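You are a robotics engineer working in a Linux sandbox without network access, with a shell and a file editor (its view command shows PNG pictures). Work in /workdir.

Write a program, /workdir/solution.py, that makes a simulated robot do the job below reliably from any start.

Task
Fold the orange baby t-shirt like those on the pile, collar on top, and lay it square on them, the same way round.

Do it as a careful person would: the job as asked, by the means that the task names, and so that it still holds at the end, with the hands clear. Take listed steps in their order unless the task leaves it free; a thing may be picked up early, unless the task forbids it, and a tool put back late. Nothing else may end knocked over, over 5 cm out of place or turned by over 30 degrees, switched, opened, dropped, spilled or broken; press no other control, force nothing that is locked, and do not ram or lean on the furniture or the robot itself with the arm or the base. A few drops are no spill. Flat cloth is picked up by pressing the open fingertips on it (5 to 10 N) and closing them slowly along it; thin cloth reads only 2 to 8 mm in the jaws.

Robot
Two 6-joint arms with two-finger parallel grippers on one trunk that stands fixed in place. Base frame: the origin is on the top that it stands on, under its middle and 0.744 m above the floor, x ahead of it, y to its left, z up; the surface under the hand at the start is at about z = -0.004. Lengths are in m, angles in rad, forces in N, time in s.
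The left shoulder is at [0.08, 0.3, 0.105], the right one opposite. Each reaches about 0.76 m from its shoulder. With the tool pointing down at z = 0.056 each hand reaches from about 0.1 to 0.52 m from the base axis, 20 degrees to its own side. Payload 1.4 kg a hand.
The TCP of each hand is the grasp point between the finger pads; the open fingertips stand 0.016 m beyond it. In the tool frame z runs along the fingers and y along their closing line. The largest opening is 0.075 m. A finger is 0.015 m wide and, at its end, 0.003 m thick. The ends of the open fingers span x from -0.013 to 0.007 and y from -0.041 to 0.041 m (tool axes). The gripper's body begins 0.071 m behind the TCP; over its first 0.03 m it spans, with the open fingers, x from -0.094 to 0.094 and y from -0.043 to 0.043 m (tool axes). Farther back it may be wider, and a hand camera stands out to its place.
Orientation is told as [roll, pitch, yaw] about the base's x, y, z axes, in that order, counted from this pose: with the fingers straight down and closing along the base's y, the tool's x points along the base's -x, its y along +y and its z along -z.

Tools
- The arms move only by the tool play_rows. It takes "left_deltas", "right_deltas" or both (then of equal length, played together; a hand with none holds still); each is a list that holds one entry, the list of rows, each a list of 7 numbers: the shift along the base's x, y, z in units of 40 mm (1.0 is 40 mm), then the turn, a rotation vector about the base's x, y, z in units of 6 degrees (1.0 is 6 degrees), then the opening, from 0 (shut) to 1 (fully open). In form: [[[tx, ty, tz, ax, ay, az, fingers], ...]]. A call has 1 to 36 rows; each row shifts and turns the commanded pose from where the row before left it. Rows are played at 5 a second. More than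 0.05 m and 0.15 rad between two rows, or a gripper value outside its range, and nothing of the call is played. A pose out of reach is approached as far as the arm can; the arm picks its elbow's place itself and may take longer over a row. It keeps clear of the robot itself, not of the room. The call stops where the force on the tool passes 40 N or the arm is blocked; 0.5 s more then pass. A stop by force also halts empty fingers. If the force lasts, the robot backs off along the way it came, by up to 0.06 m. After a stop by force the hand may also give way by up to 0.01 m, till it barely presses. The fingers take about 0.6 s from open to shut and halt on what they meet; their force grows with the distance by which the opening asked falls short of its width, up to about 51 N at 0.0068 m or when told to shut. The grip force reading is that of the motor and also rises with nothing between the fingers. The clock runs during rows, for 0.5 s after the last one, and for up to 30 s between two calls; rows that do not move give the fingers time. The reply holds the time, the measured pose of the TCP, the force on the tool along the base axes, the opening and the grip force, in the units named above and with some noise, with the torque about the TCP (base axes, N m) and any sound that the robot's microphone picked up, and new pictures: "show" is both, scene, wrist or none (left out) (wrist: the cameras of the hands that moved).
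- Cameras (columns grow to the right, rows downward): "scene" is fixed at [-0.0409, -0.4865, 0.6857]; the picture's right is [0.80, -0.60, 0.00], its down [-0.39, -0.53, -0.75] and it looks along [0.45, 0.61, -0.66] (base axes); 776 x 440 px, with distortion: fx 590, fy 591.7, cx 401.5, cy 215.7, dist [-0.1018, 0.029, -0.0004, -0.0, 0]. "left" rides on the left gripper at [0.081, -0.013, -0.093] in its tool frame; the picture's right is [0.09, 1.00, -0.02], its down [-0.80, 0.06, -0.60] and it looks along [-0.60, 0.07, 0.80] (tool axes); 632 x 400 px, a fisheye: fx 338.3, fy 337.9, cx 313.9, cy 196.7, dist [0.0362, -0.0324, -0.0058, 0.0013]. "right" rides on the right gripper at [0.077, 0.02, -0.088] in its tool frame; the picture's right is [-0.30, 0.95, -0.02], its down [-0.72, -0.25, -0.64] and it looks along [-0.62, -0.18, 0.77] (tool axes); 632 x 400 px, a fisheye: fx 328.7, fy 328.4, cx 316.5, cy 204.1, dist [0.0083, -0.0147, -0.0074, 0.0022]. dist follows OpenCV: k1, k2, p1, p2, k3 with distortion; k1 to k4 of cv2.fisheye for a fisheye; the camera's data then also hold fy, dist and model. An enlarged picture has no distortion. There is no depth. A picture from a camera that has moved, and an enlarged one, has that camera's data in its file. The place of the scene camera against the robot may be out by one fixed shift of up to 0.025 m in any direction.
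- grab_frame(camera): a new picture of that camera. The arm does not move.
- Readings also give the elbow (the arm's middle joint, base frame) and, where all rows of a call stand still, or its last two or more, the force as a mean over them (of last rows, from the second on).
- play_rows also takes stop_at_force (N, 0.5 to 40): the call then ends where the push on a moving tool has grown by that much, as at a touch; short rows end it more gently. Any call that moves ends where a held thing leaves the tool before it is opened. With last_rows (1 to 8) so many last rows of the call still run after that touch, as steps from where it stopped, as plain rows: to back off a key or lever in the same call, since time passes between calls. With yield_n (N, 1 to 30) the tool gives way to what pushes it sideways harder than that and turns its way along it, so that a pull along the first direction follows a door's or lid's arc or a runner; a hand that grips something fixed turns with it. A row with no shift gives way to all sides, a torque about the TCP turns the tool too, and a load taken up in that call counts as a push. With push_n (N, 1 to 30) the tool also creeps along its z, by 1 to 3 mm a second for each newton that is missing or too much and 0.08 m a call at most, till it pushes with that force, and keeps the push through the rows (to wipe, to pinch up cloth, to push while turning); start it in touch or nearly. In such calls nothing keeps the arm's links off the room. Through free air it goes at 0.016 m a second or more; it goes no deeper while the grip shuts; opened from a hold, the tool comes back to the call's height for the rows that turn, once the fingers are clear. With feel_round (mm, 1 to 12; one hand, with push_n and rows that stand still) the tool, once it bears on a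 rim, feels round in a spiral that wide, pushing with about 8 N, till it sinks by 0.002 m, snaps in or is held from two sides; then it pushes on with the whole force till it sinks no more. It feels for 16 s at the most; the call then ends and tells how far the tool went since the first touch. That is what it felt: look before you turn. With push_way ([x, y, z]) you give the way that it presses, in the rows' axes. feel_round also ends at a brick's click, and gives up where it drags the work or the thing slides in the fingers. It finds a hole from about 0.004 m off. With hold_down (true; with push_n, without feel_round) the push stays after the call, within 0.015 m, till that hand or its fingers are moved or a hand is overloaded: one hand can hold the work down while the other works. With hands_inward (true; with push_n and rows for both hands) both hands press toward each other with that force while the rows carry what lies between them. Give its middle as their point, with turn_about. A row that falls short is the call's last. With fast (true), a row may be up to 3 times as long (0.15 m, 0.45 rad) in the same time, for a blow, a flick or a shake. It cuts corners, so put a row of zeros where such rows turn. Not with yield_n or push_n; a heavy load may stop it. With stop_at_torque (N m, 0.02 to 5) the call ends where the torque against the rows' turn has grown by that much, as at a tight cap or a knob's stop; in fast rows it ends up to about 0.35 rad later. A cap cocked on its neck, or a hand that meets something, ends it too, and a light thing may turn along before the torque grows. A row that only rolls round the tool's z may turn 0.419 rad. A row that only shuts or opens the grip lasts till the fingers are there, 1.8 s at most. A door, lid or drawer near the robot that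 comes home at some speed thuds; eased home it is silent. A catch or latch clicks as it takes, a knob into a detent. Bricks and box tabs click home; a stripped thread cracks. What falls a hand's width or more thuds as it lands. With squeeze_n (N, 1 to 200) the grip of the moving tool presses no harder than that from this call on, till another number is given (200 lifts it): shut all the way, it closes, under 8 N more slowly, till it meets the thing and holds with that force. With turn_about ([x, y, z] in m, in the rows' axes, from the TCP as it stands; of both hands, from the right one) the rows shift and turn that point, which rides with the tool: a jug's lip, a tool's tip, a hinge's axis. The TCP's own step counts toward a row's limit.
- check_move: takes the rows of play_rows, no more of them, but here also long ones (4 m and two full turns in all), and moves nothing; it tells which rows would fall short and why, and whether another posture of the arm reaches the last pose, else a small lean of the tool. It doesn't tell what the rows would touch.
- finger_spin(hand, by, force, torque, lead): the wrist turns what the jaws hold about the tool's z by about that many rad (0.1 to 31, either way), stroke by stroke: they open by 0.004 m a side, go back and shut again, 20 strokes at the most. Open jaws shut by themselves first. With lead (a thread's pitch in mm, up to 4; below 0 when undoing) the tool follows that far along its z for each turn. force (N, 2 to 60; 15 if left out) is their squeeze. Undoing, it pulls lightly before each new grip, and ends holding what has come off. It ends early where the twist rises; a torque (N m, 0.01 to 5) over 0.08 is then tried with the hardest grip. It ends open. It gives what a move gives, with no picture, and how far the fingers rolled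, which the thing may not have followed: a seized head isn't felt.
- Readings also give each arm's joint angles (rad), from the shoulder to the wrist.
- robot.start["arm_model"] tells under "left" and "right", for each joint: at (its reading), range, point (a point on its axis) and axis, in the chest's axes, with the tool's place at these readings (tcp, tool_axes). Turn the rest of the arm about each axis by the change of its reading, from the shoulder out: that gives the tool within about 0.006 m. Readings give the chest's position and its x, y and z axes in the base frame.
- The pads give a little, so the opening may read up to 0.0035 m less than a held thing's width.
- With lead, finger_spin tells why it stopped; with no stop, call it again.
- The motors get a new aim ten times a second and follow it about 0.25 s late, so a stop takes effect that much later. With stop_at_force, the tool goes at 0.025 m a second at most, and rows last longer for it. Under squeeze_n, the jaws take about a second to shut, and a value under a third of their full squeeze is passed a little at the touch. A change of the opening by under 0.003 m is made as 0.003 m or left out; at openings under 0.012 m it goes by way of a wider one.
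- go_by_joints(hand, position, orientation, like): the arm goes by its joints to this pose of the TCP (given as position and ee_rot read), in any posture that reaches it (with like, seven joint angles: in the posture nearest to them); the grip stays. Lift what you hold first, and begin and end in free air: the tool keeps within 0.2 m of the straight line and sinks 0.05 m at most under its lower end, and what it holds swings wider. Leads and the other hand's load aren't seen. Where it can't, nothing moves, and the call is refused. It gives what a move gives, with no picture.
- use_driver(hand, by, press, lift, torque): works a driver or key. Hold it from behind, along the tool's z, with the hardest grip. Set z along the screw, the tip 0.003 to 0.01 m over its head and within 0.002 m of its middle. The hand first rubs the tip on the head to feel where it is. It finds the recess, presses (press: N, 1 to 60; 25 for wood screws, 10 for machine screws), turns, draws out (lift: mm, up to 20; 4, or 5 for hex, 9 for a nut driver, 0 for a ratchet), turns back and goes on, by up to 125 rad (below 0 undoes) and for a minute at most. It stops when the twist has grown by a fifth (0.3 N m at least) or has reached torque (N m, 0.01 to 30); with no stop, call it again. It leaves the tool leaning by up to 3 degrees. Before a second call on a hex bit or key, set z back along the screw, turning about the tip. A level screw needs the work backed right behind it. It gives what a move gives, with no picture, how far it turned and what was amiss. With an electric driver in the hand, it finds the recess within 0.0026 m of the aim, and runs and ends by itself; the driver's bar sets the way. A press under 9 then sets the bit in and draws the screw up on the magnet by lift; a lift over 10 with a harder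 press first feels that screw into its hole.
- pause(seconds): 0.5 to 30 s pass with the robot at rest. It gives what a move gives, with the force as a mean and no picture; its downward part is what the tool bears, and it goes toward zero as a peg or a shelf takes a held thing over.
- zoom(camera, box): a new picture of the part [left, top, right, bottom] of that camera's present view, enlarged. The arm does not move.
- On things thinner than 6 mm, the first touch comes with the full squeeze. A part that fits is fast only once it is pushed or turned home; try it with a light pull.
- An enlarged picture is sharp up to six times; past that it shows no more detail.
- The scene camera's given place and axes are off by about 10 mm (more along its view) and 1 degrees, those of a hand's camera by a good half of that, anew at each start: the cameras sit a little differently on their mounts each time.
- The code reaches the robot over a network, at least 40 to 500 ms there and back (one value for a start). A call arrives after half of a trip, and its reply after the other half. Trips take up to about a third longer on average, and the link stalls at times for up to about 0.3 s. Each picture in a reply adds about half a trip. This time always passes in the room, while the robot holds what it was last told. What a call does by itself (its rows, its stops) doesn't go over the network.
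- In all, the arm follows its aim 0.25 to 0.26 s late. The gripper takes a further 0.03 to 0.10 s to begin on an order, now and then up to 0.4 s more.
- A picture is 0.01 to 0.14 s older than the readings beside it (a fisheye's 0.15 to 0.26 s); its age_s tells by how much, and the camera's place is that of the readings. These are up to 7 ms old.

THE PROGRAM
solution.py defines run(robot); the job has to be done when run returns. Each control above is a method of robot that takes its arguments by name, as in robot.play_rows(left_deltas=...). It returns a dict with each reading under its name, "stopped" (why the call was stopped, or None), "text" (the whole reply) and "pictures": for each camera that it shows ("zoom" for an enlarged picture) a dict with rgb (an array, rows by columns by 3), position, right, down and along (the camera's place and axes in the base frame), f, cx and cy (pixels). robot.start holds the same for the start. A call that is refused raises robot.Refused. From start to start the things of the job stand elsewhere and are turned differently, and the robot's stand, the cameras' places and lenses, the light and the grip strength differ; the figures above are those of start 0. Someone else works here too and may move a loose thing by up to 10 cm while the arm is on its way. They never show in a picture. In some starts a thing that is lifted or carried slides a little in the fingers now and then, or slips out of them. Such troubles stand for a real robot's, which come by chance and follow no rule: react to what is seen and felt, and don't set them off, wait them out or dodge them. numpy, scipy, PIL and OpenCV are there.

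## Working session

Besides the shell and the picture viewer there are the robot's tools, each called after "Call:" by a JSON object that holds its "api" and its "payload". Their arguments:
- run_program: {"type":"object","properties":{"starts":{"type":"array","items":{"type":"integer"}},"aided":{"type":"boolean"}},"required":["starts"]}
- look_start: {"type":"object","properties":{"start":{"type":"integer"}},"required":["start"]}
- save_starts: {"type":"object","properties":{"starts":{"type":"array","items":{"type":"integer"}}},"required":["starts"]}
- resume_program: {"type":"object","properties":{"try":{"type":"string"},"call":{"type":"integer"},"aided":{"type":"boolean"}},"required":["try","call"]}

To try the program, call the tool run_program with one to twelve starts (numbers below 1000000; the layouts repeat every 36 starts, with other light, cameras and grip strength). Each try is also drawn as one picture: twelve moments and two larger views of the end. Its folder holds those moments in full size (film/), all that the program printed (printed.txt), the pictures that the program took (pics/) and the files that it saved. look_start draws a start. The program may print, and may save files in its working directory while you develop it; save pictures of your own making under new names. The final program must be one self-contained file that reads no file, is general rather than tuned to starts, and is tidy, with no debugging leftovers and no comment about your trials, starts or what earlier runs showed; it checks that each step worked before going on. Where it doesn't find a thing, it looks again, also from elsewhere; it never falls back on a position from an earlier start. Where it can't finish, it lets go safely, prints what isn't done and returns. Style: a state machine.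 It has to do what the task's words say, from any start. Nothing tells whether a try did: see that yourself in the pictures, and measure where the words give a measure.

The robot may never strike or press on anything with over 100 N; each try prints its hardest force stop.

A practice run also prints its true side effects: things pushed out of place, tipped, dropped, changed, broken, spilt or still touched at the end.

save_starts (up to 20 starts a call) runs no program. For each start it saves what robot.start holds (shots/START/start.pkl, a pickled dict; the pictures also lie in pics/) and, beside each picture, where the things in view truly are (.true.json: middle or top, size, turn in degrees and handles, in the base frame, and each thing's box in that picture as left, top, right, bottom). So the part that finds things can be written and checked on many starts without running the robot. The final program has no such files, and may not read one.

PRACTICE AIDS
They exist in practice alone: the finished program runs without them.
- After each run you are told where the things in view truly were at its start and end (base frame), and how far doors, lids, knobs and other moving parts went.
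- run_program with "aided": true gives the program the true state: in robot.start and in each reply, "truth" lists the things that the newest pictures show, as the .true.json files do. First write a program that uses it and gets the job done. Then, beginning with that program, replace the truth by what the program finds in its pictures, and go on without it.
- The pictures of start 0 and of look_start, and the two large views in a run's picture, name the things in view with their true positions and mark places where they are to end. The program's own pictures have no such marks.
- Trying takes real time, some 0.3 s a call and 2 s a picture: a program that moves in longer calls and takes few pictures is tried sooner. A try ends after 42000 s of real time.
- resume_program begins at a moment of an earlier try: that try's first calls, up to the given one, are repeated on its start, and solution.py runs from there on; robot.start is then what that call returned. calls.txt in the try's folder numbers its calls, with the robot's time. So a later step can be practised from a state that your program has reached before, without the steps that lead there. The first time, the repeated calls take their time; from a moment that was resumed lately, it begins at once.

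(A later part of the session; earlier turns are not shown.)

View /workdir/dev/sheet0.png

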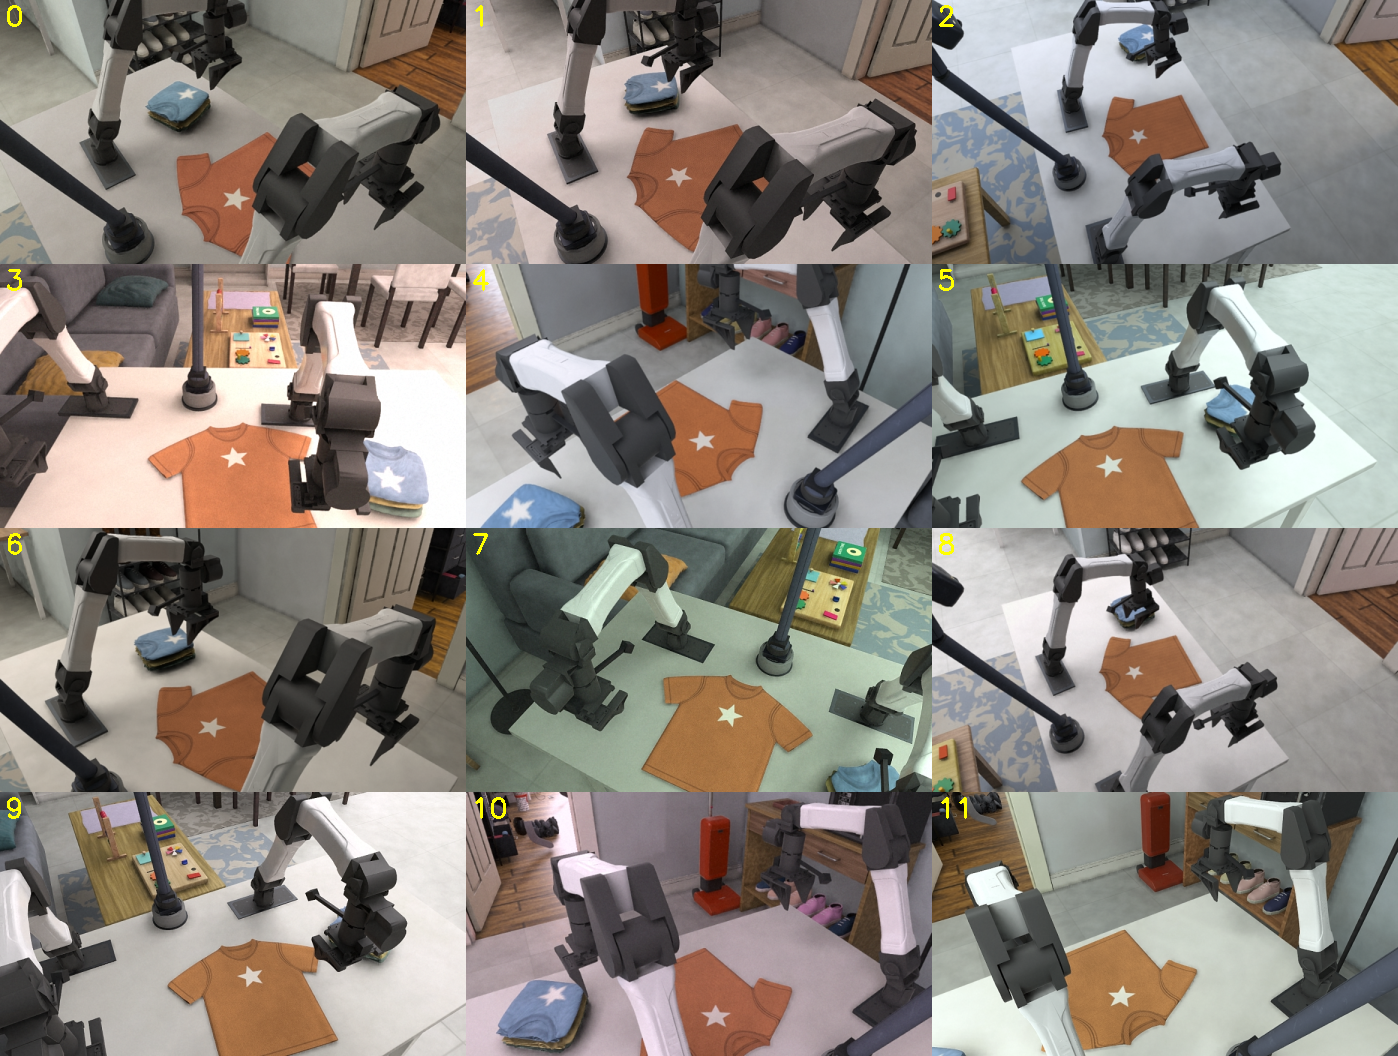

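View /workdir/dev/sheet1.png

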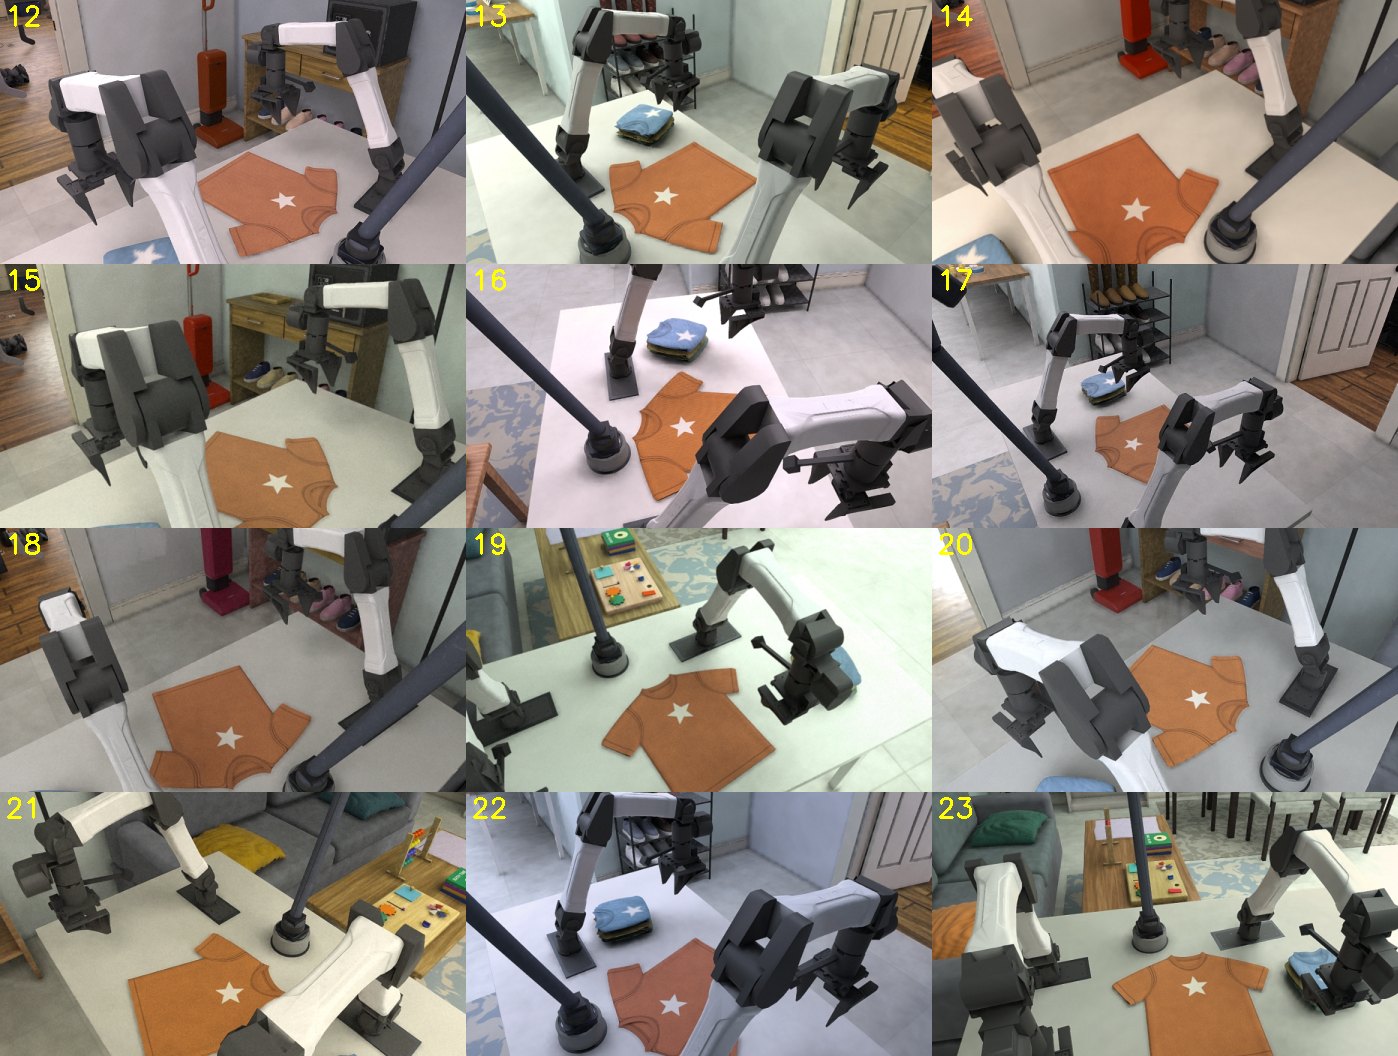

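View /workdir/dev/sheet2.png

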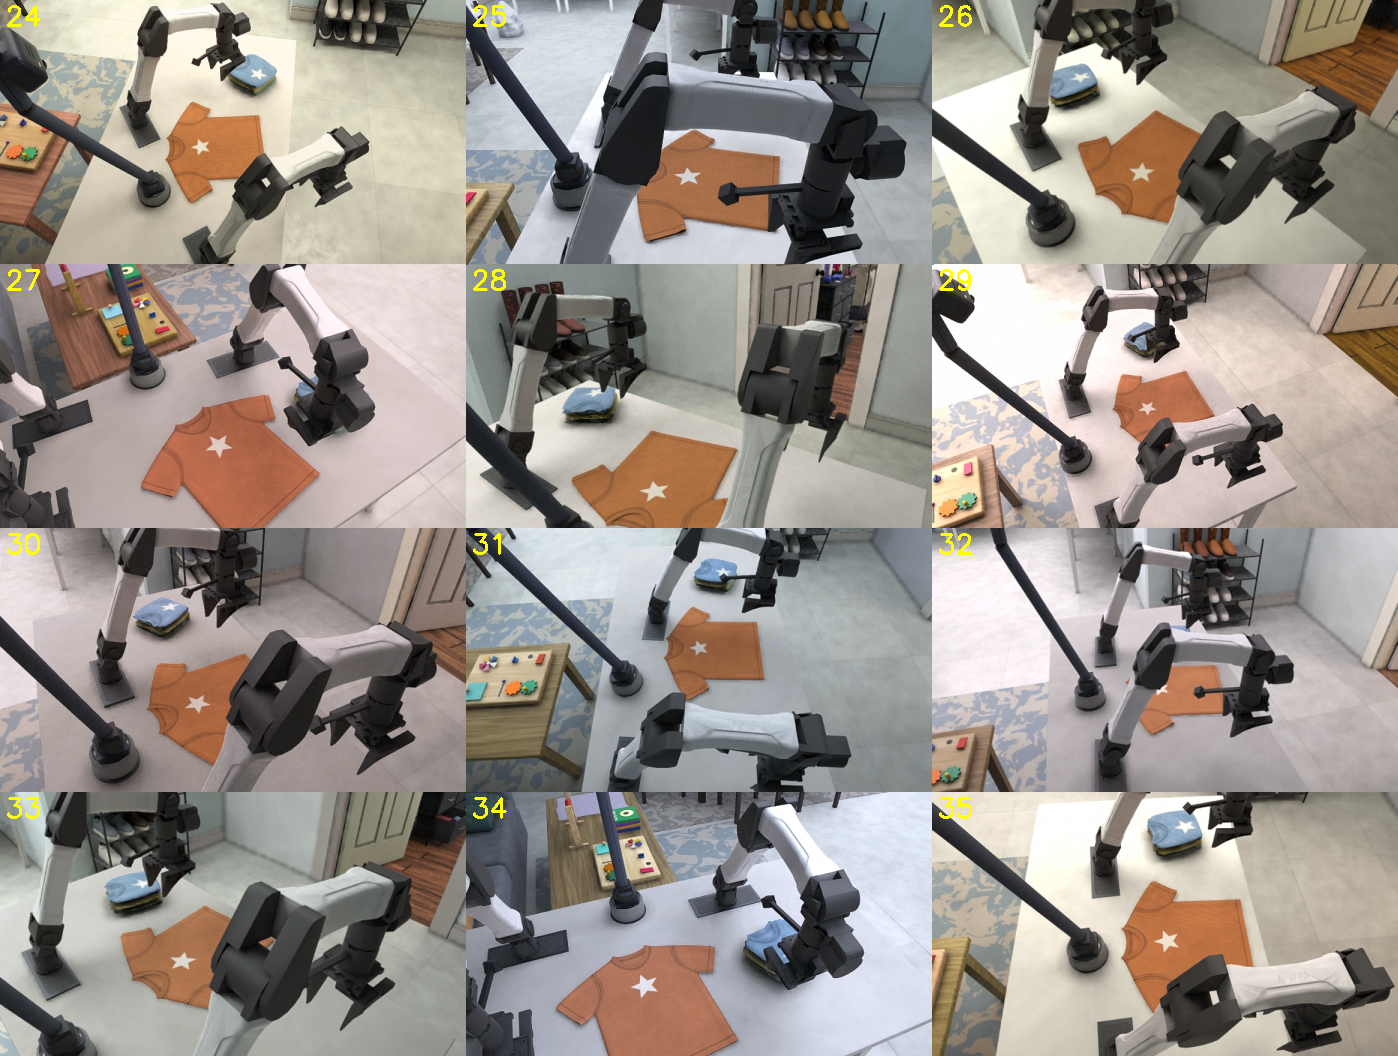

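```bash
cd /workdir
cat > dev/kin.py <<'E'
import numpy as np
from scipy.spatial.transform import Rotation as Rot
DOWN=np.diag([-1.,1.,-1.])
def rv(v): return Rot.from_rotvec(v).as_matrix()
def rpy(r): return Rot.from_euler('xyz',r).as_matrix()@DOWN
class Kin:
    def __init__(s,m,chest):
        k=[0,1,3,4,5,6]
        s.at=np.array(m['at'])[k]; s.rng=np.array(m['range'])[k]
        s.pt=np.array(m['point'])[k]+chest; s.ax=np.array(m['axis'])[k]
        s.ax/=np.linalg.norm(s.ax,axis=1)[:,None]
        s.tcp=np.array(m['tcp'])+chest
        u,_,vt=np.linalg.svd(np.array(m['tool_axes']).T); s.R0=u@vt
    def fk(s,q,full=False):
        R=np.eye(3);t=np.zeros(3);P=[];A=[]
        for i in range(6):
            P.append(R@s.pt[i]+t);A.append(R@s.ax[i])
            r=rv(s.ax[i]*(q[i]-s.at[i])); t=t+R@(s.pt[i]-r@s.pt[i]); R=R@r
        if full: return R@s.tcp+t,R@s.R0,np.array(P),np.array(A)
        return R@s.tcp+t,R@s.R0
    def ik(s,p,R,q=None,n=60,margin=0.03):
        q=(s.at if q is None else q).copy()
        for _ in range(n):
            pp,RR,P,A=s.fk(q,True)
            e=np.r_[p-pp,0.2*Rot.from_matrix(R@RR.T).as_rotvec()]
            if np.linalg.norm(e)<1e-4: break
            J=np.vstack([np.cross(A,pp-P).T,0.2*A.T])
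            dq=J.T@np.linalg.solve(J@J.T+1e-4*np.eye(6),e)
            dq*=min(1,0.4/max(1e-9,abs(dq).max()))
            q=np.clip(q+dq,s.rng[:,0]+margin,s.rng[:,1]-margin)
        return q,np.linalg.norm(e)
E
cat > dev/t1.py <<'E'
import pickle,sys; sys.path.insert(0,'dev')
from kin import *
d=pickle.load(open('shots/0/start.pkl','rb'))
K={h:Kin(d['arm_model'][h],np.array(d['chest position'])) for h in('left','right')}
k=K['left']
print(k.fk(k.at)[1]-rpy(d['left_ee_rot']))
# radial reach vs tilt
for z in (0.012,0.06,0.12,0.2,0.3,0.38,0.45):
  for tilt in (-30,-15,0,15,30,45,60,90):
    ok=[r for r in np.arange(0.04,0.8,0.02) if k.ik(np.array([0.06+r,0.3,z]),rpy([0,-np.radians(tilt),0]))[1]<1e-3]
    print(z,tilt,(round(ok[0],2),round(ok[-1],2)) if ok else None,end=' | ')
  print()
E
python3 dev/t1.py
cat > solution.py <<'E'
import time, numpy as np
def run(robot):
    def show(tag, r):
        print(tag, 't', r['time_s'], r['left_position'], r['left_ee_rot'], r['left_ft_force'], r['right_position'], r['right_ee_rot'], r['right_ft_force'], r['stopped'], 'real', round(time.time()-t0,1))
    t0=time.time()
    print(robot.start.get('truth'))
    rows=[[0,0,0.5,0,-0.5,0,1]]*10
    r=robot.play_rows(left_deltas=[rows], right_deltas=[rows]); show('up',r); print(r['text']); print(r.keys())
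    for i in range(3):
        r=robot.play_rows(left_deltas=[[[0,0,0,0,0,0,1]]*2], right_deltas=[[[0,0,0,0,0,0,1]]*2]); show('still',r)
    r=robot.play_rows(left_deltas=[[[0,-0.3,0,0,0,0,1]]*10], right_deltas=[[[0,0.3,0,0,0,0,1]]*10],show='both'); show('in',r)
    print(r.get('truth'))
    print(robot.check_move(left_deltas=[[[10,0,0,0,0,0,1]]])['text'])
    r=robot.play_rows(left_deltas=[[[0,0.3,0,0,0,0,1]]*10], right_deltas=[[[0,-0.3,0,0,0,0,1]]*10]); show('out',r)
    rows=[[0,0,-0.5,0,0.5,0,1]]*10
    r=robot.play_rows(left_deltas=[rows], right_deltas=[rows]); show('down',r)
    r=robot.zoom(camera='scene',box=[220,110,380,240]); show('zoom',r); print({k:(v if k!='rgb' else v.shape) for k,v in r['pictures']['zoom'].items()})
E
```

```text
[[ 7.20404096e-06  3.78984731e-04 -7.39145803e-04]
 [ 3.88313703e-04  2.97981414e-06  7.94213830e-05]
 [ 7.33392664e-04  7.82918544e-05  7.97791471e-06]]
0.012 -30 (np.float64(0.04), np.float64(0.28)) | 0.012 -15 (np.float64(0.04), np.float64(0.38)) | 0.012 0 (np.float64(0.04), np.float64(0.46)) | 0.012 15 (np.float64(0.04), np.float64(0.52)) | 0.012 30 (np.float64(0.06), np.float64(0.6)) | 0.012 45 (np.float64(0.14), np.float64(0.66)) | 0.012 60 (np.float64(0.28), np.float64(0.7)) | 0.012 90 (np.float64(0.52), np.float64(0.76)) | 
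0.06 -30 (np.float64(0.04), np.float64(0.22)) | 0.06 -15 (np.float64(0.04), np.float64(0.34)) | 0.06 0 (np.float64(0.04), np.float64(0.44)) | 0.06 15 (np.float64(0.04), np.float64(0.5)) | 0.06 30 (np.float64(0.04), np.float64(0.58)) | 0.06 45 (np.float64(0.12), np.float64(0.64)) | 0.06 60 (np.float64(0.18), np.float64(0.7)) | 0.06 90 (np.float64(0.46), np.float64(0.76)) | 
0.12 -30 None | 0.12 -15 (np.float64(0.12), np.float64(0.22)) | 0.12 0 (np.float64(0.08), np.float64(0.38)) | 0.12 15 (np.float64(0.06), np.float64(0.48)) | 0.12 30 (np.float64(0.06), np.float64(0.54)) | 0.12 45 (np.float64(0.06), np.float64(0.62)) | 0.12 60 (np.float64(0.14), np.float64(0.68)) | 0.12 90 (np.float64(0.34), np.float64(0.76)) | 
0.2 -30 None | 0.2 -15 None | 0.2 0 None | 0.2 15 (np.float64(0.16), np.float64(0.38)) | 0.2 30 (np.float64(0.1), np.float64(0.5)) | 0.2 45 (np.float64(0.06), np.float64(0.58)) | 0.2 60 (np.float64(0.04), np.float64(0.64)) | 0.2 90 (np.float64(0.22), np.float64(0.74)) | 
0.3 -30 None | 0.3 -15 None | 0.3 0 None | 0.3 15 None | 0.3 30 (np.float64(0.28), np.float64(0.32)) | 0.3 45 (np.float64(0.12), np.float64(0.48)) | 0.3 60 (np.float64(0.06), np.float64(0.58)) | 0.3 90 (np.float64(0.12), np.float64(0.7)) | 
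0.38 -30 None | 0.38 -15 None | 0.38 0 None | 0.38 15 None | 0.38 30 None | 0.38 45 None | 0.38 60 (np.float64(0.12), np.float64(0.48)) | 0.38 90 (np.float64(0.04), np.float64(0.66)) | 
0.45 -30 None | 0.45 -15 None | 0.45 0 None | 0.45 15 None | 0.45 30 None | 0.45 45 None | 0.45 60 None | 0.45 90 (np.float64(0.04), np.float64(0.6)) | 
```

Call:
{"api": "run_program", "payload": {"starts": [0], "aided": true}}

```text
start 0: the program crashed; ended at 15 s after 9 calls; force stops 0; side effects: baby pile is still touched; picture: runs/004_start0/film.png
truly, at the start (base frame, m): orange baby t-shirt middle [0.314, -0.034, -0.002], its own corners (two of the hem, then the upper outer ends) [[0.501, -0.161, -0.002], [0.489, 0.108, 0.0], [0.217, 0.171, -0.001], [0.235, -0.247, -0.001]], the middle of its top edge [0.153, -0.041, -0.002], 100% lying open; folded blue baby t-shirt middle [0.328, 0.35, 0.046], turned 108.0 degrees; folded yellow baby t-shirt middle [0.325, 0.339, 0.026], turned 109.0 degrees; folded green baby t-shirt middle [0.328, 0.347, 0.006], turned 107.0 degrees
truly, at the end (base frame, m): orange baby t-shirt middle [0.314, -0.034, -0.002], its own corners (two of the hem, then the upper outer ends) [[0.501, -0.161, -0.002], [0.489, 0.108, 0.0], [0.217, 0.171, -0.001], [0.235, -0.247, -0.001]], the middle of its top edge [0.153, -0.041, -0.002], 100% lying open; folded blue baby t-shirt middle [0.327, 0.351, 0.042], turned 109.0 degrees; folded yellow baby t-shirt middle [0.325, 0.339, 0.026], turned 109.0 degrees; folded green baby t-shirt middle [0.328, 0.347, 0.006], turned 107.0 degrees
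3982, -0.2929, 0.2139] [0.021, -0.225, -0.009] [-0.2, 0.2, -1.1] None real 2.5
still t 5.4 [0.3987, 0.292, 0.2158] [-0.019, -0.228, 0.004] [0.1, 0.1, -1.6] [0.3982, -0.2929, 0.2139] [0.021, -0.225, -0.009] [0.3, -0.7, -1.4] None real 3.2
in t 7.8 [0.3937, 0.2103, 0.2247] [-0.03, -0.26, 0.002] [-3.2, 0.8, -1.9] [0.3927, -0.2096, 0.2237] [0.035, -0.258, 0.0] [-2.4, -1.7, -2.1] None real 7.3
[{'name': 'orange baby t-shirt', 'centre': [0.314, -0.034, -0.002], 'corners': [[0.235, -0.247, -0.001], [0.501, -0.161, -0.002], [0.489, 0.108, 0.0], [0.217, 0.171, -0.001]], 'top_z': 0.005, 'own_corners': [[0.501, -0.161, -0.002], [0.489, 0.108, 0.0], [0.217, 0.171, -0.001], [0.235, -0.247, -0.001]], 'lies_open': 1.0, 'neck': [0.153, -0.041, -0.002]}, {'name': 'folded blue baby t-shirt', 'centre': [0.328, 0.35, 0.046], 'size': [0.163, 0.178, 0.02], 'yaw': 108.0, 'tilt': 0, 'foot_top_z': [0.036, 0.056]}, {'name': 'folded yellow baby t-shirt', 'centre': [0.325, 0.339, 0.026], 'size': [0.163, 0.178, 0.02], 'yaw': 109.0, 'tilt': 0, 'foot_top_z': [0.014, 0.037]}, {'name': 'folded green baby t-shirt', 'centre': [0.328, 0.347, 0.006], 'size': [0.163, 0.178, 0.02], 'yaw': 107.0, 'tilt': 0, 'foot_top_z': [-0.006, 0.017]}]
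left hand would fall short: row 1 (row 1: joint 4 at its end (1 is at the shoulder); short by 0.388 m and 0.0 rad; no clear posture reaches the last pose from here)
out t 11.3 [0.3969, 0.3283, 0.2192] [-0.009, -0.239, 0.017] [2.8, 0.0, 1.3] [0.3963, -0.3295, 0.2168] [0.009, -0.232, -0.026] [2.3, 0.8, 0.8] None real 9.4
down t 14.2 [0.3982, 0.3301, 0.0629] [0.007, 0.196, 0.009] [0.1, -2.9, 16.9] [0.3926, -0.329, 0.0272] [0.033, 0.269, -0.009] [-0.6, -0.3, 0.0] None real 12.3
Traceback (most recent call last):
  File "solution.py", line 17, in run
    r=robot.zoom(camera='scene',box=[220,110,380,240]); show('zoom',r); print({k:(v if k!='rgb' else v.shape) for k,v in r['pictures']['zoom'].items()})
                                                        ~~~~^^^^^^^^^^
  File "solution.py", line 4, in show
    print(tag, 't', r['time_s'], r['left_position'], r['left_ee_rot'], r['left_ft_force'], r['right_position'], r['right_ee_rot'], r['right_ft_force'], r['stopped'], 'real', round(time.time()-t0,1))
                    ~^^^^^^^^^^
KeyError: 'time_s'
```

```bash
cd /workdir; ls -R runs/004_start0; cat runs/004_start0/calls.txt; cut -c1-600 runs/004_start0/printed.txt | head -40
```

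```text
runs/004_start0:
calls.txt
film
film.png
pics
printed.txt
solution.py

runs/004_start0/film:
00_0s.png
01_0s.png
02_5s.png
03_5s.png
04_5s.png
05_8s.png
06_8s.png
07_14s.png
08_14s.png
09_14s.png
10_15s.png
11_15s.png

runs/004_start0/pics:
000_left.json
000_left.png
000_right.json
000_right.png
000_scene.json
000_scene.png
006_left.json
006_left.png
006_right.json
006_right.png
006_scene.json
006_scene.png
011_zoom.json
011_zoom.png
1 1.9 s play_rows
2 3.1 s play_rows
3 4.3 s play_rows
4 5.4 s play_rows
5 7.8 s play_rows
6 8.5 s check_move
7 11.3 s play_rows
8 14.2 s play_rows
9 14.5 s zoom
[{'name': 'orange baby t-shirt', 'centre': [0.314, -0.034, -0.002], 'corners': [[0.235, -0.247, -0.001], [0.501, -0.161, -0.002], [0.489, 0.108, 0.0], [0.217, 0.171, -0.001]], 'top_z': 0.005, 'own_corners': [[0.501, -0.161, -0.002], [0.489, 0.108, 0.0], [0.217, 0.171, -0.001], [0.235, -0.247, -0.001]], 'lies_open': 1.0, 'neck': [0.153, -0.041, -0.002]}, {'name': 'folded blue baby t-shirt', 'centre': [0.328, 0.35, 0.046], 'size': [0.163, 0.178, 0.02], 'yaw': 108.0, 'tilt': 0, 'foot_top_z': [0.036, 0.056]}, {'name': 'folded yellow baby t-shirt', 'centre': [0.325, 0.339, 0.026], 'size': [0.163, 0
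up t 1.9 [0.3991, 0.2921, 0.2158] [-0.019, -0.23, 0.004] [-0.7, -0.3, -1.6] [0.3983, -0.2929, 0.2139] [0.021, -0.225, -0.009] [-0.3, -0.6, -1.3] None real 1.1
time_s: 1.9
left_position: [0.3991, 0.2921, 0.2158]
left_ee_rot: [-0.019, -0.23, 0.004]
left_ft_force: [-0.7, -0.3, -1.6]
left_moment: [0.01, -0.05, 0.0]
left_grip_width: 0.0749
left_grasp_force: 0.0
left_joint angles: [0.014, 0.295, 0.0, 1.1, 1.518, 1.555, 0.016]
left_elbow: [0.1572, 0.299, 0.358]
left hand out of reach, approached as far as the arm can: row 6 (row 6: joint 4 at its end (1 is at the shoulder); short by 0.022 m and 0.052 rad)
right_position: [0.3983, -0.2929, 0.2139]
right_ee_rot: [0.021, -0.225, -0.009]
right_ft_force: [-0.3, -0.6, -1.3]
right_moment: [-0.02, -0.02, 0.0]
right_grip_width: 0.0749
right_grasp_force: 0.0
right_joint angles: [0.01, 0.293, 0.0, 1.11, 1.513, 1.553, 0.017]
right_elbow: [0.1562, -0.299, 0.358]
right hand out of reach, approached as far as the arm can: row 6 (row 6: joint 4 at its end (1 is at the shoulder); short by 0.022 m and 0.052 rad)
left joints allow a turn about the tool's z of: [2.094, -2.094]
right joints allow a turn about the tool's z of: [2.094, -2.094]
chest position: [-0.0001, -0.0001, 0.1049]
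chest axes: [[1.0, 0.0, 0.0], [0.0, 1.0, 0.0], [0.0, 0.0, 1.0]]
dict_keys(['stopped', 'text', 'time_s', 'left_position', 'left_ee_rot', 'left_ft_force', 'left_moment', 'left_grip_width', 'left_grasp_force', 'left_joint angles', 'left_elbow', 'left hand out of reach, approached as far as the arm can', 'right_position', 'right_ee_rot', 'right_ft_force', 'right_moment', 'right_grip_width', 'right_grasp_force', 'right_joint angles', 'right_elbow', 'right hand out of reach, approached as far as the arm can', "left joints allow a turn about the tool's z of", "right joints allow a turn about the tool's z of", 'chest position', 'chest axes', 'truth', 'pictures'])
still t 3.1 [0.3987, 0.292, 0.2158] [-0.019, -0.228, 0.004] [0.0, 0.4, -2.0] [0.3982, -0.2929, 0.2139] [0.021, -0.225, -0.009] [0.6, 0.0, -1.3] None real 1.9
still t 4.3 [0.3987, 0.292, 0.2158] [-0.019, -0.228, 0.004] [-1.0, 0.1, -1.1] [0.3982, -0.2929, 0.2139] [0.021, -0.225, -0.009] [-0.2, 0.2, -1.1] None real 2.5
still t 5.4 [0.3987, 0.292, 0.2158] [-0.019, -0.228, 0.004] [0.1, 0.1, -1.6] [0.3982, -0.2929, 0.2139] [0.021, -0.225, -0.009] [0.3, -0.7, -1.4] None real 3.2
in t 7.8 [0.3937, 0.2103, 0.2247] [-0.03, -0.26, 0.002] [-3.2, 0.8, -1.9] [0.3927, -0.2096, 0.2237] [0.035, -0.258, 0.0] [-2.4, -1.7, -2.1] None real 7.3
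[{'name': 'orange baby t-shirt', 'centre': [0.314, -0.034, -0.002], 'corners': [[0.235, -0.247, -0.001], [0.501, -0.161, -0.002], [0.489, 0.108, 0.0], [0.217, 0.171, -0.001]], 'top_z': 0.005, 'own_corners': [[0.501, -0.161, -0.002], [0.489, 0.108, 0.0], [0.217, 0.171, -0.001], [0.235, -0.247, -0.001]], 'lies_open': 1.0, 'neck': [0.153, -0.041, -0.002]}, {'name': 'folded blue baby t-shirt', 'centre': [0.328, 0.35, 0.046], 'size': [0.163, 0.178, 0.02], 'yaw': 108.0, 'tilt': 0, 'foot_top_z': [0.036, 0.056]}, {'name': 'folded yellow baby t-shirt', 'centre': [0.325, 0.339, 0.026], 'size': [0.163, 0
left hand would fall short: row 1 (row 1: joint 4 at its end (1 is at the shoulder); short by 0.388 m and 0.0 rad; no clear posture reaches the last pose from here)
out t 11.3 [0.3969, 0.3283, 0.2192] [-0.009, -0.239, 0.017] [2.8, 0.0, 1.3] [0.3963, -0.3295, 0.2168] [0.009, -0.232, -0.026] [2.3, 0.8, 0.8] None real 9.4
down t 14.2 [0.3982, 0.3301, 0.0629] [0.007, 0.196, 0.009] [0.1, -2.9, 16.9] [0.3926, -0.329, 0.0272] [0.033, 0.269, -0.009] [-0.6, -0.3, 0.0] None real 12.3
Traceback (most recent call last):
  File "solution.py", line 17, in run
```

View /workdir/runs/004_start0/film.png

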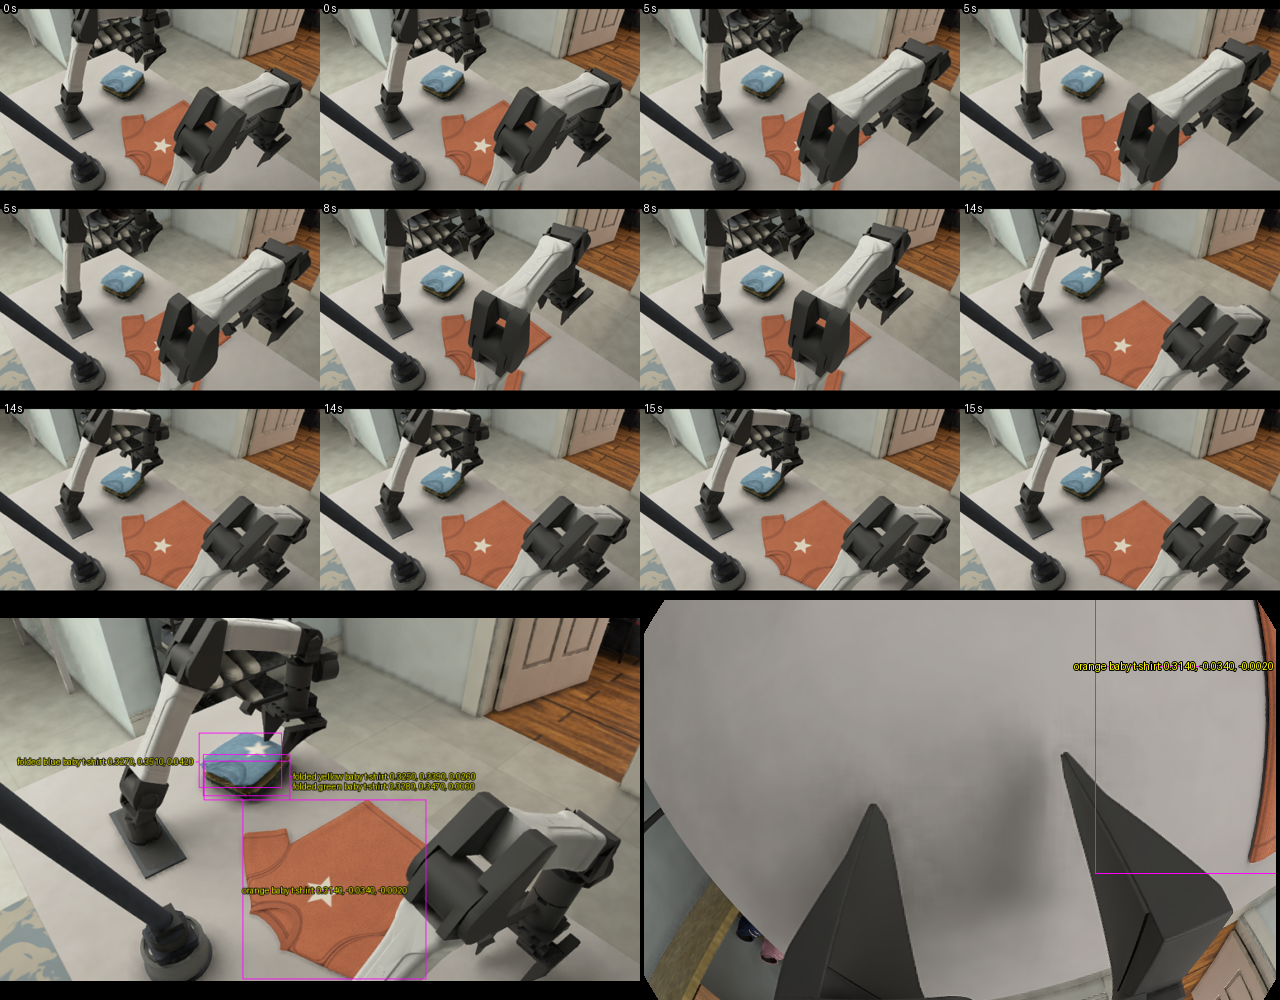

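```bash
cd /workdir; cat > dev/lib.py <<'E'
import time, pickle
import numpy as np, cv2
from scipy.spatial.transform import Rotation as Rot
HANDS=('left','right')
DOWN=np.diag([-1.,1.,-1.])
UP=np.array([0,0,1.])
def rv(v): return Rot.from_rotvec(v).as_matrix()
def rlog(R): return Rot.from_matrix(R).as_rotvec()
def rpy(r): return Rot.from_euler('xyz',r).as_matrix()@DOWN
def tool(yaw=0,tilt=0,az=None):
    """yaw deg about z; then tilt (deg) so that the fingers point toward azimuth az (default yaw)"""
    az=np.radians(yaw if az is None else az)
    return rv(np.radians(tilt)*np.array([np.sin(az),-np.cos(az),0]))@rv([0,0,np.radians(yaw)])@DOWN
class Kin:
    def __init__(s,m,chest):
        k=[0,1,3,4,5,6]
        s.at=np.array(m['at'])[k]; s.rng=np.array(m['range'])[k]
        s.pt=np.array(m['point'])[k]+chest; s.ax=np.array(m['axis'])[k]
        s.ax/=np.linalg.norm(s.ax,axis=1)[:,None]
        s.tcp=np.array(m['tcp'])+chest
        u,_,vt=np.linalg.svd(np.array(m['tool_axes']).T); s.R0=u@vt
    def fk(s,q,full=False):
        R=np.eye(3);t=np.zeros(3);P=[];A=[]
        for i in range(6):
            P.append(R@s.pt[i]+t);A.append(R@s.ax[i])
            r=cv2.Rodrigues(s.ax[i]*(q[i]-s.at[i]))[0]; t=t+R@(s.pt[i]-r@s.pt[i]); R=R@r
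        if full: return R@s.tcp+t,R@s.R0,np.array(P),np.array(A)
        return R@s.tcp+t,R@s.R0
    def ik(s,p,R,q=None,n=40,margin=0.03):
        q=(s.at if q is None else q).copy()
        for _ in range(n):
            pp,RR,P,A=s.fk(q,True)
            e=np.r_[p-pp,0.2*cv2.Rodrigues(R@RR.T)[0].ravel()]
            if np.linalg.norm(e)<2e-4: break
            J=np.vstack([np.cross(A,pp-P).T,0.2*A.T])
            dq=J.T@np.linalg.solve(J@J.T+1e-4*np.eye(6),e)
            dq*=min(1,0.4/max(1e-9,abs(dq).max()))
            q=np.clip(q+dq,s.rng[:,0]+margin,s.rng[:,1]-margin)
        return q,np.linalg.norm(e)
class Bot:
    def __init__(s,robot):
        s.robot=robot; s.r=robot.start; s.t0=time.time()
        s.kin={h:Kin(s.r['arm_model'][h],np.array(s.r['chest position'])) for h in HANDS}
        s.cmd={h:s.pose(h) for h in HANDS}
        s.g={h:(1.0 if s.r[h+'_grip_width']>0.06 else 0.0 if s.r[h+'_grip_width']<0.012 else s.r[h+'_grip_width']/0.075) for h in HANDS}
        s.truth=s.r.get('truth'); s.n=0; s.log=[]
    def pose(s,h): return np.array(s.r[h+'_position']),rpy(s.r[h+'_ee_rot'])
    def q(s,h): return np.array(s.r[h+'_joint angles'])[[0,1,3,4,5,6]]
    def say(s,tag,hands=HANDS):
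        o=f"{tag} t={s.r['time_s']} real={time.time()-s.t0:.0f} stop={s.r['stopped']}"
        for h in hands:
            p,R=s.pose(h)
            o+=f"\n   {h[0]} p={np.round(p,4)} e={np.round((p-s.cmd[h][0])*1e3,1)} er={np.round(np.degrees(rlog(R@s.cmd[h][1].T)),1)} F={s.r[h+'_ft_force']} w={s.r[h+'_grip_width']} gf={s.r[h+'_grasp_force']}"
        for k in s.r:
            if 'reach' in k or 'sound' in k: o+=f"\n   !! {k}: {s.r[k]}"
        print(o,flush=True)
    def play(s,paths,**kw):
        """paths: hand -> list of (p,R,g) one per row"""
        n=len(next(iter(paths.values())))
        for a in range(0,n,36):
            args={}
            for h,path in paths.items():
                p0,R0=s.cmd[h]; rows=[]
                for p,R,g in path[a:a+36]:
                    rows.append([float(x) for x in np.r_[(p-p0)/0.04,rlog(R@R0.T)/np.radians(6),g]]); p0,R0=p,R
                s.cmd[h]=(p0,R0); s.g[h]=g
                args[h+'_deltas']=[rows]
            s.r=s.robot.play_rows(**args,**kw)
            s.truth=s.r.get('truth',s.truth)
            short=[h for h in paths if any('reach' in k and k.startswith(h) for k in s.r)]
            if s.r['stopped'] or short or 'push_n' in kw:
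                for h in paths: s.cmd[h]=s.pose(h)
                if s.r['stopped'] or short: return False
        return True
    def move(s,way,step=0.03,turn=0.12,hold=0,**kw):
        """way: hand -> list of (p,R,g) waypoints, None keeps"""
        cur={h:(*s.cmd[h],s.g[h]) for h in way}; paths={h:[] for h in way}
        for i in range(len(next(iter(way.values())))):
            nxt={h:tuple(c if w is None else (np.array(w,float) if j<2 else w) for j,(c,w) in enumerate(zip(cur[h],way[h][i]))) for h in way}
            n=int(max(1,*[np.ceil(max(np.linalg.norm(nxt[h][0]-cur[h][0])/step,np.linalg.norm(rlog(nxt[h][1]@cur[h][1].T))/turn)) for h in way]))
            for h in way:
                (p0,R0,g0),(p1,R1,g1)=cur[h],nxt[h]; w=rlog(R1@R0.T)
                paths[h]+=[(p0+(p1-p0)*k/n,rv(w*k/n)@R0,g0+(g1-g0)*k/n) for k in range(1,n+1)]
            cur=nxt
        for h in way:
            paths[h]+=[paths[h][-1]]*hold
            q=s.q(h)
            for i,(p,R,g) in enumerate(paths[h]):
                q,e=s.kin[h].ik(p,R,q,margin=0.0)
                if e>2e-3: print('   ?? unreachable',h,i,np.round(p,3),round(e,3),np.round(q,2)); break
        return s.play(paths,**kw)
    def thing(s,name):
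        return [t for t in s.truth if name in t['name']][0]
    def snap(s,tag,cams=('scene',)):
        for c in cams:
            r=s.robot.grab_frame(camera=c); s.truth=r.get('truth',s.truth)
            pic=r['pictures'][c]
            cv2.imwrite(f'{s.n:02d}_{tag}_{c}.png',pic['rgb'][:,:,::-1])
            pickle.dump(dict(pic=pic,truth=r.get('truth'),r={k:v for k,v in s.r.items() if k!='pictures'}),open(f'{s.n:02d}_{tag}_{c}.pkl','wb'))
        s.n+=1
E
cat > dev/e1.py <<'E'
def run(robot):
    b=Bot(robot); b.say('start')
    p0={h:b.cmd[h][0].copy() for h in HANDS}
    for i in range(6):
        b.move({'right':[(b.cmd['right'][0]+[0.003,0,0],None,None)]}); b.say('tiny',['right'])
    o=b.thing('orange'); n=np.array(o['neck']); c=np.array(o['own_corners'])
    u=(c[0]+c[1])/2-n; u[2]=0; u/=np.linalg.norm(u); v=np.array([-u[1],u[0],0])
    # look
    b.move({'right':[(np.array([0.2,-0.12,0.15]),tool(15,5),1)]},hold=2); b.say('look',['right']); b.snap('look',('right','scene'))
    b.move({'left':[(np.array([0.3,0.28,0.15]),tool(0,5),1),(np.array([0.2,0.14,0.15]),tool(-15,5),1)]},hold=2); b.say('look',['left']); b.snap('look',('left',))
    tg={'left':n+0.115*v+0.035*u,'right':n-0.115*v+0.035*u}
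    b.move({h:[(np.r_[tg[h][:2],0.04],tool(0),0.55)] for h in HANDS},hold=2); b.say('above'); b.snap('above',('left','right','scene'))
    for h in HANDS:
        b.move({h:[(np.r_[tg[h][:2],0.018],None,None)]}); b.say('near',[h])
    b.move({h:[(None,None,None)]*8 for h in HANDS},push_n=7); b.say('push'); b.snap('push',('left','right'))
    b.play({h:[(*b.cmd[h],g) for g in np.r_[np.linspace(0.55,0,10),0,0]] for h in HANDS},push_n=7); b.say('shut'); b.snap('shut',('left','right','scene'))
    b.move({h:[(b.cmd[h][0]+[0,0,0.08],None,None)] for h in HANDS},step=0.015); b.say('lift'); b.snap('lift',('left','right','scene'))
    b.move({h:[(np.r_[0.2,tg[h][1],0.25],tool(0,40),None),(np.r_[0.2,tg[h][1],0.38],tool(0,70),None)] for h in HANDS},step=0.025); b.say('high'); b.snap('high',('left','scene'))
    print(b.thing('orange'))
    b.move({h:[(np.r_[0.5,tg[h][1],0.03],tool(0,40),None)] for h in HANDS},step=0.02); b.say('laid'); b.snap('laid',('left','scene'))
    b.move({h:[(None,None,0.6),(None,None,0.6),(b.cmd[h][0]+[0,0,0.1],None,None)] for h in HANDS},step=0.02); b.say('free')
    b.move({h:[(np.r_[0.3,0.3*(1 if h=='left' else -1),0.15],tool(0,10),1)] for h in HANDS}); b.say('away'); b.snap('end',('scene',))
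E
cat dev/lib.py dev/e1.py > solution.py
```

```text
(no output)
```

Call:
{"api": "run_program", "payload": {"starts": [7], "aided": true}}

```text
start 7: the program ran to its end; ended at 61 s after 37 calls; force stops 0; side effects: none; picture: runs/005_start7/film.png
truly, at the start (base frame, m): orange baby t-shirt middle [0.278, -0.045, 0.002], its own corners (two of the hem, then the upper outer ends) [[0.464, -0.174, 0.001], [0.456, 0.095, 0.004], [0.184, 0.161, 0.002], [0.197, -0.257, 0.003]], the middle of its top edge [0.117, -0.051, 0.001], 100% lying open; folded blue baby t-shirt middle [0.312, 0.329, 0.049], turned 128.0 degrees; folded yellow baby t-shirt middle [0.313, 0.325, 0.029], turned 129.0 degrees
truly, at the end (base frame, m): orange baby t-shirt middle [0.458, -0.051, 0.006], its own corners (two of the hem, then the upper outer ends) [[0.311, -0.2, 0.001], [0.341, 0.06, 0.001], [0.471, 0.095, 0.017], [0.474, -0.146, 0.017]], the middle of its top edge [0.477, -0.055, 0.005], 68% lying open; folded blue baby t-shirt middle [0.312, 0.329, 0.049], turned 128.0 degrees; folded yellow baby t-shirt middle [0.313, 0.325, 0.029], turned 129.0 degrees
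 -0.6 -0.4] F=[0.8, 0.9, 1.5] w=0.041 gf=0.2
near t=19.3 real=26 stop=None
   r p=[ 0.1539 -0.1681  0.023 ] e=[-1.9 -3.3  5. ] er=[-1.  -0.1  0.9] F=[-0.6, 0.6, 0.0] w=0.0409 gf=0.0
push t=21.8 real=48 stop=None
   l p=[0.1511 0.0667 0.0226] e=[0. 0. 0.] er=[0. 0. 0.] F=[1.2, 2.2, 10.0] w=0.0409 gf=0.1
   r p=[ 0.1574 -0.1646  0.0169] e=[0. 0. 0.] er=[0. 0. 0.] F=[-0.4, -0.3, 9.7] w=0.0409 gf=0.3
shut t=41.9 real=227 stop=None
   l p=[0.1515 0.0556 0.0216] e=[0. 0. 0.] er=[0. 0. 0.] F=[1.1, 0.5, 8.1] w=0.0029 gf=55.3
   r p=[ 0.1585 -0.1581  0.0166] e=[0. 0. 0.] er=[0. 0. 0.] F=[-0.1, 0.9, 8.7] w=0.003 gf=55.4
lift t=45.3 real=272 stop=None
   l p=[0.1502 0.0586 0.0797] e=[ -1.3   3.  -21.9] er=[1.7 0.9 0. ] F=[1.0, -0.9, -2.3] w=0.0029 gf=54.4
   r p=[ 0.1589 -0.1579  0.0802] e=[  0.4   0.2 -16.4] er=[-0.1  0.1 -0.1] F=[0.1, 2.8, -1.3] w=0.003 gf=55.0
   ?? unreachable left 6 [0.2   0.065 0.25 ] 0.006 [ 1.29 -0.07  1.44  1.54  2.24  1.22]
   ?? unreachable right 7 [ 0.2   -0.165  0.272] 0.015 [ 1.19 -0.42  1.62  1.54  2.29  1.06]
high t=48.9 real=306 stop=None
   l p=[0.1912 0.0613 0.2143] e=[0. 0. 0.] er=[0. 0. 0.] F=[-0.5, -1.9, -1.3] w=0.0029 gf=55.0
   r p=[ 0.1952 -0.1568  0.2371] e=[0. 0. 0.] er=[0. 0. 0.] F=[0.3, 0.9, -2.0] w=0.003 gf=54.9
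   !! left hand out of reach, approached as far as the arm can: row 7 (row 7: joint 4 at its end (1 is at the shoulder); short by 0.013 m and 0.052 rad)
{'name': 'orange baby t-shirt', 'centre': [0.24, -0.056, 0.134], 'corners': [[0.195, -0.194, 0.161], [0.3, -0.208, 0.001], [0.321, 0.055, 0.005], [0.227, 0.12, 0.146]], 'top_z': 0.251, 'own_corners': [[0.3, -0.208, 0.001], [0.321, 0.055, 0.005], [0.222, 0.08, 0.135], [0.221, -0.146, 0.154]], 'lies_open': 0.37, 'neck': [0.18, -0.059, 0.191]}
laid t=54.4 real=356 stop=None
   l p=[0.4943 0.063  0.0437] e=[-5.7 -2.1 13.7] er=[-1.1 -2.5 -0.3] F=[-4.0, -1.2, -1.0] w=0.0029 gf=55.0
   r p=[ 0.4919 -0.1635  0.034 ] e=[-8.1  1.3  4. ] er=[-1.  -1.7  0. ] F=[-2.5, 2.1, -1.0] w=0.003 gf=55.3
free t=57.7 real=376 stop=None
   l p=[0.5054 0.0736 0.1208] e=[ 5.4  8.5 -9.2] er=[ 1.3 -1.4  0.8] F=[0.8, 0.8, -1.8] w=0.0448 gf=0.1
   r p=[ 0.5032 -0.1719  0.1189] e=[  3.2  -7.1 -11.1] er=[-2.8 -1.4 -0.6] F=[-0.7, 0.4, -0.7] w=0.0454 gf=0.0
away t=60.7 real=377 stop=None
   l p=[0.3125 0.3156 0.1601] e=[12.5 15.6 10.1] er=[ 2.8 -3.7  1.9] F=[1.5, -0.5, 1.0] w=0.0749 gf=0.1
   r p=[ 0.3108 -0.3142  0.1534] e=[ 10.8 -14.2   3.4] er=[-4.7 -3.2 -0.1] F=[1.2, 0.5, 1.0] w=0.0724 gf=0.1
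```

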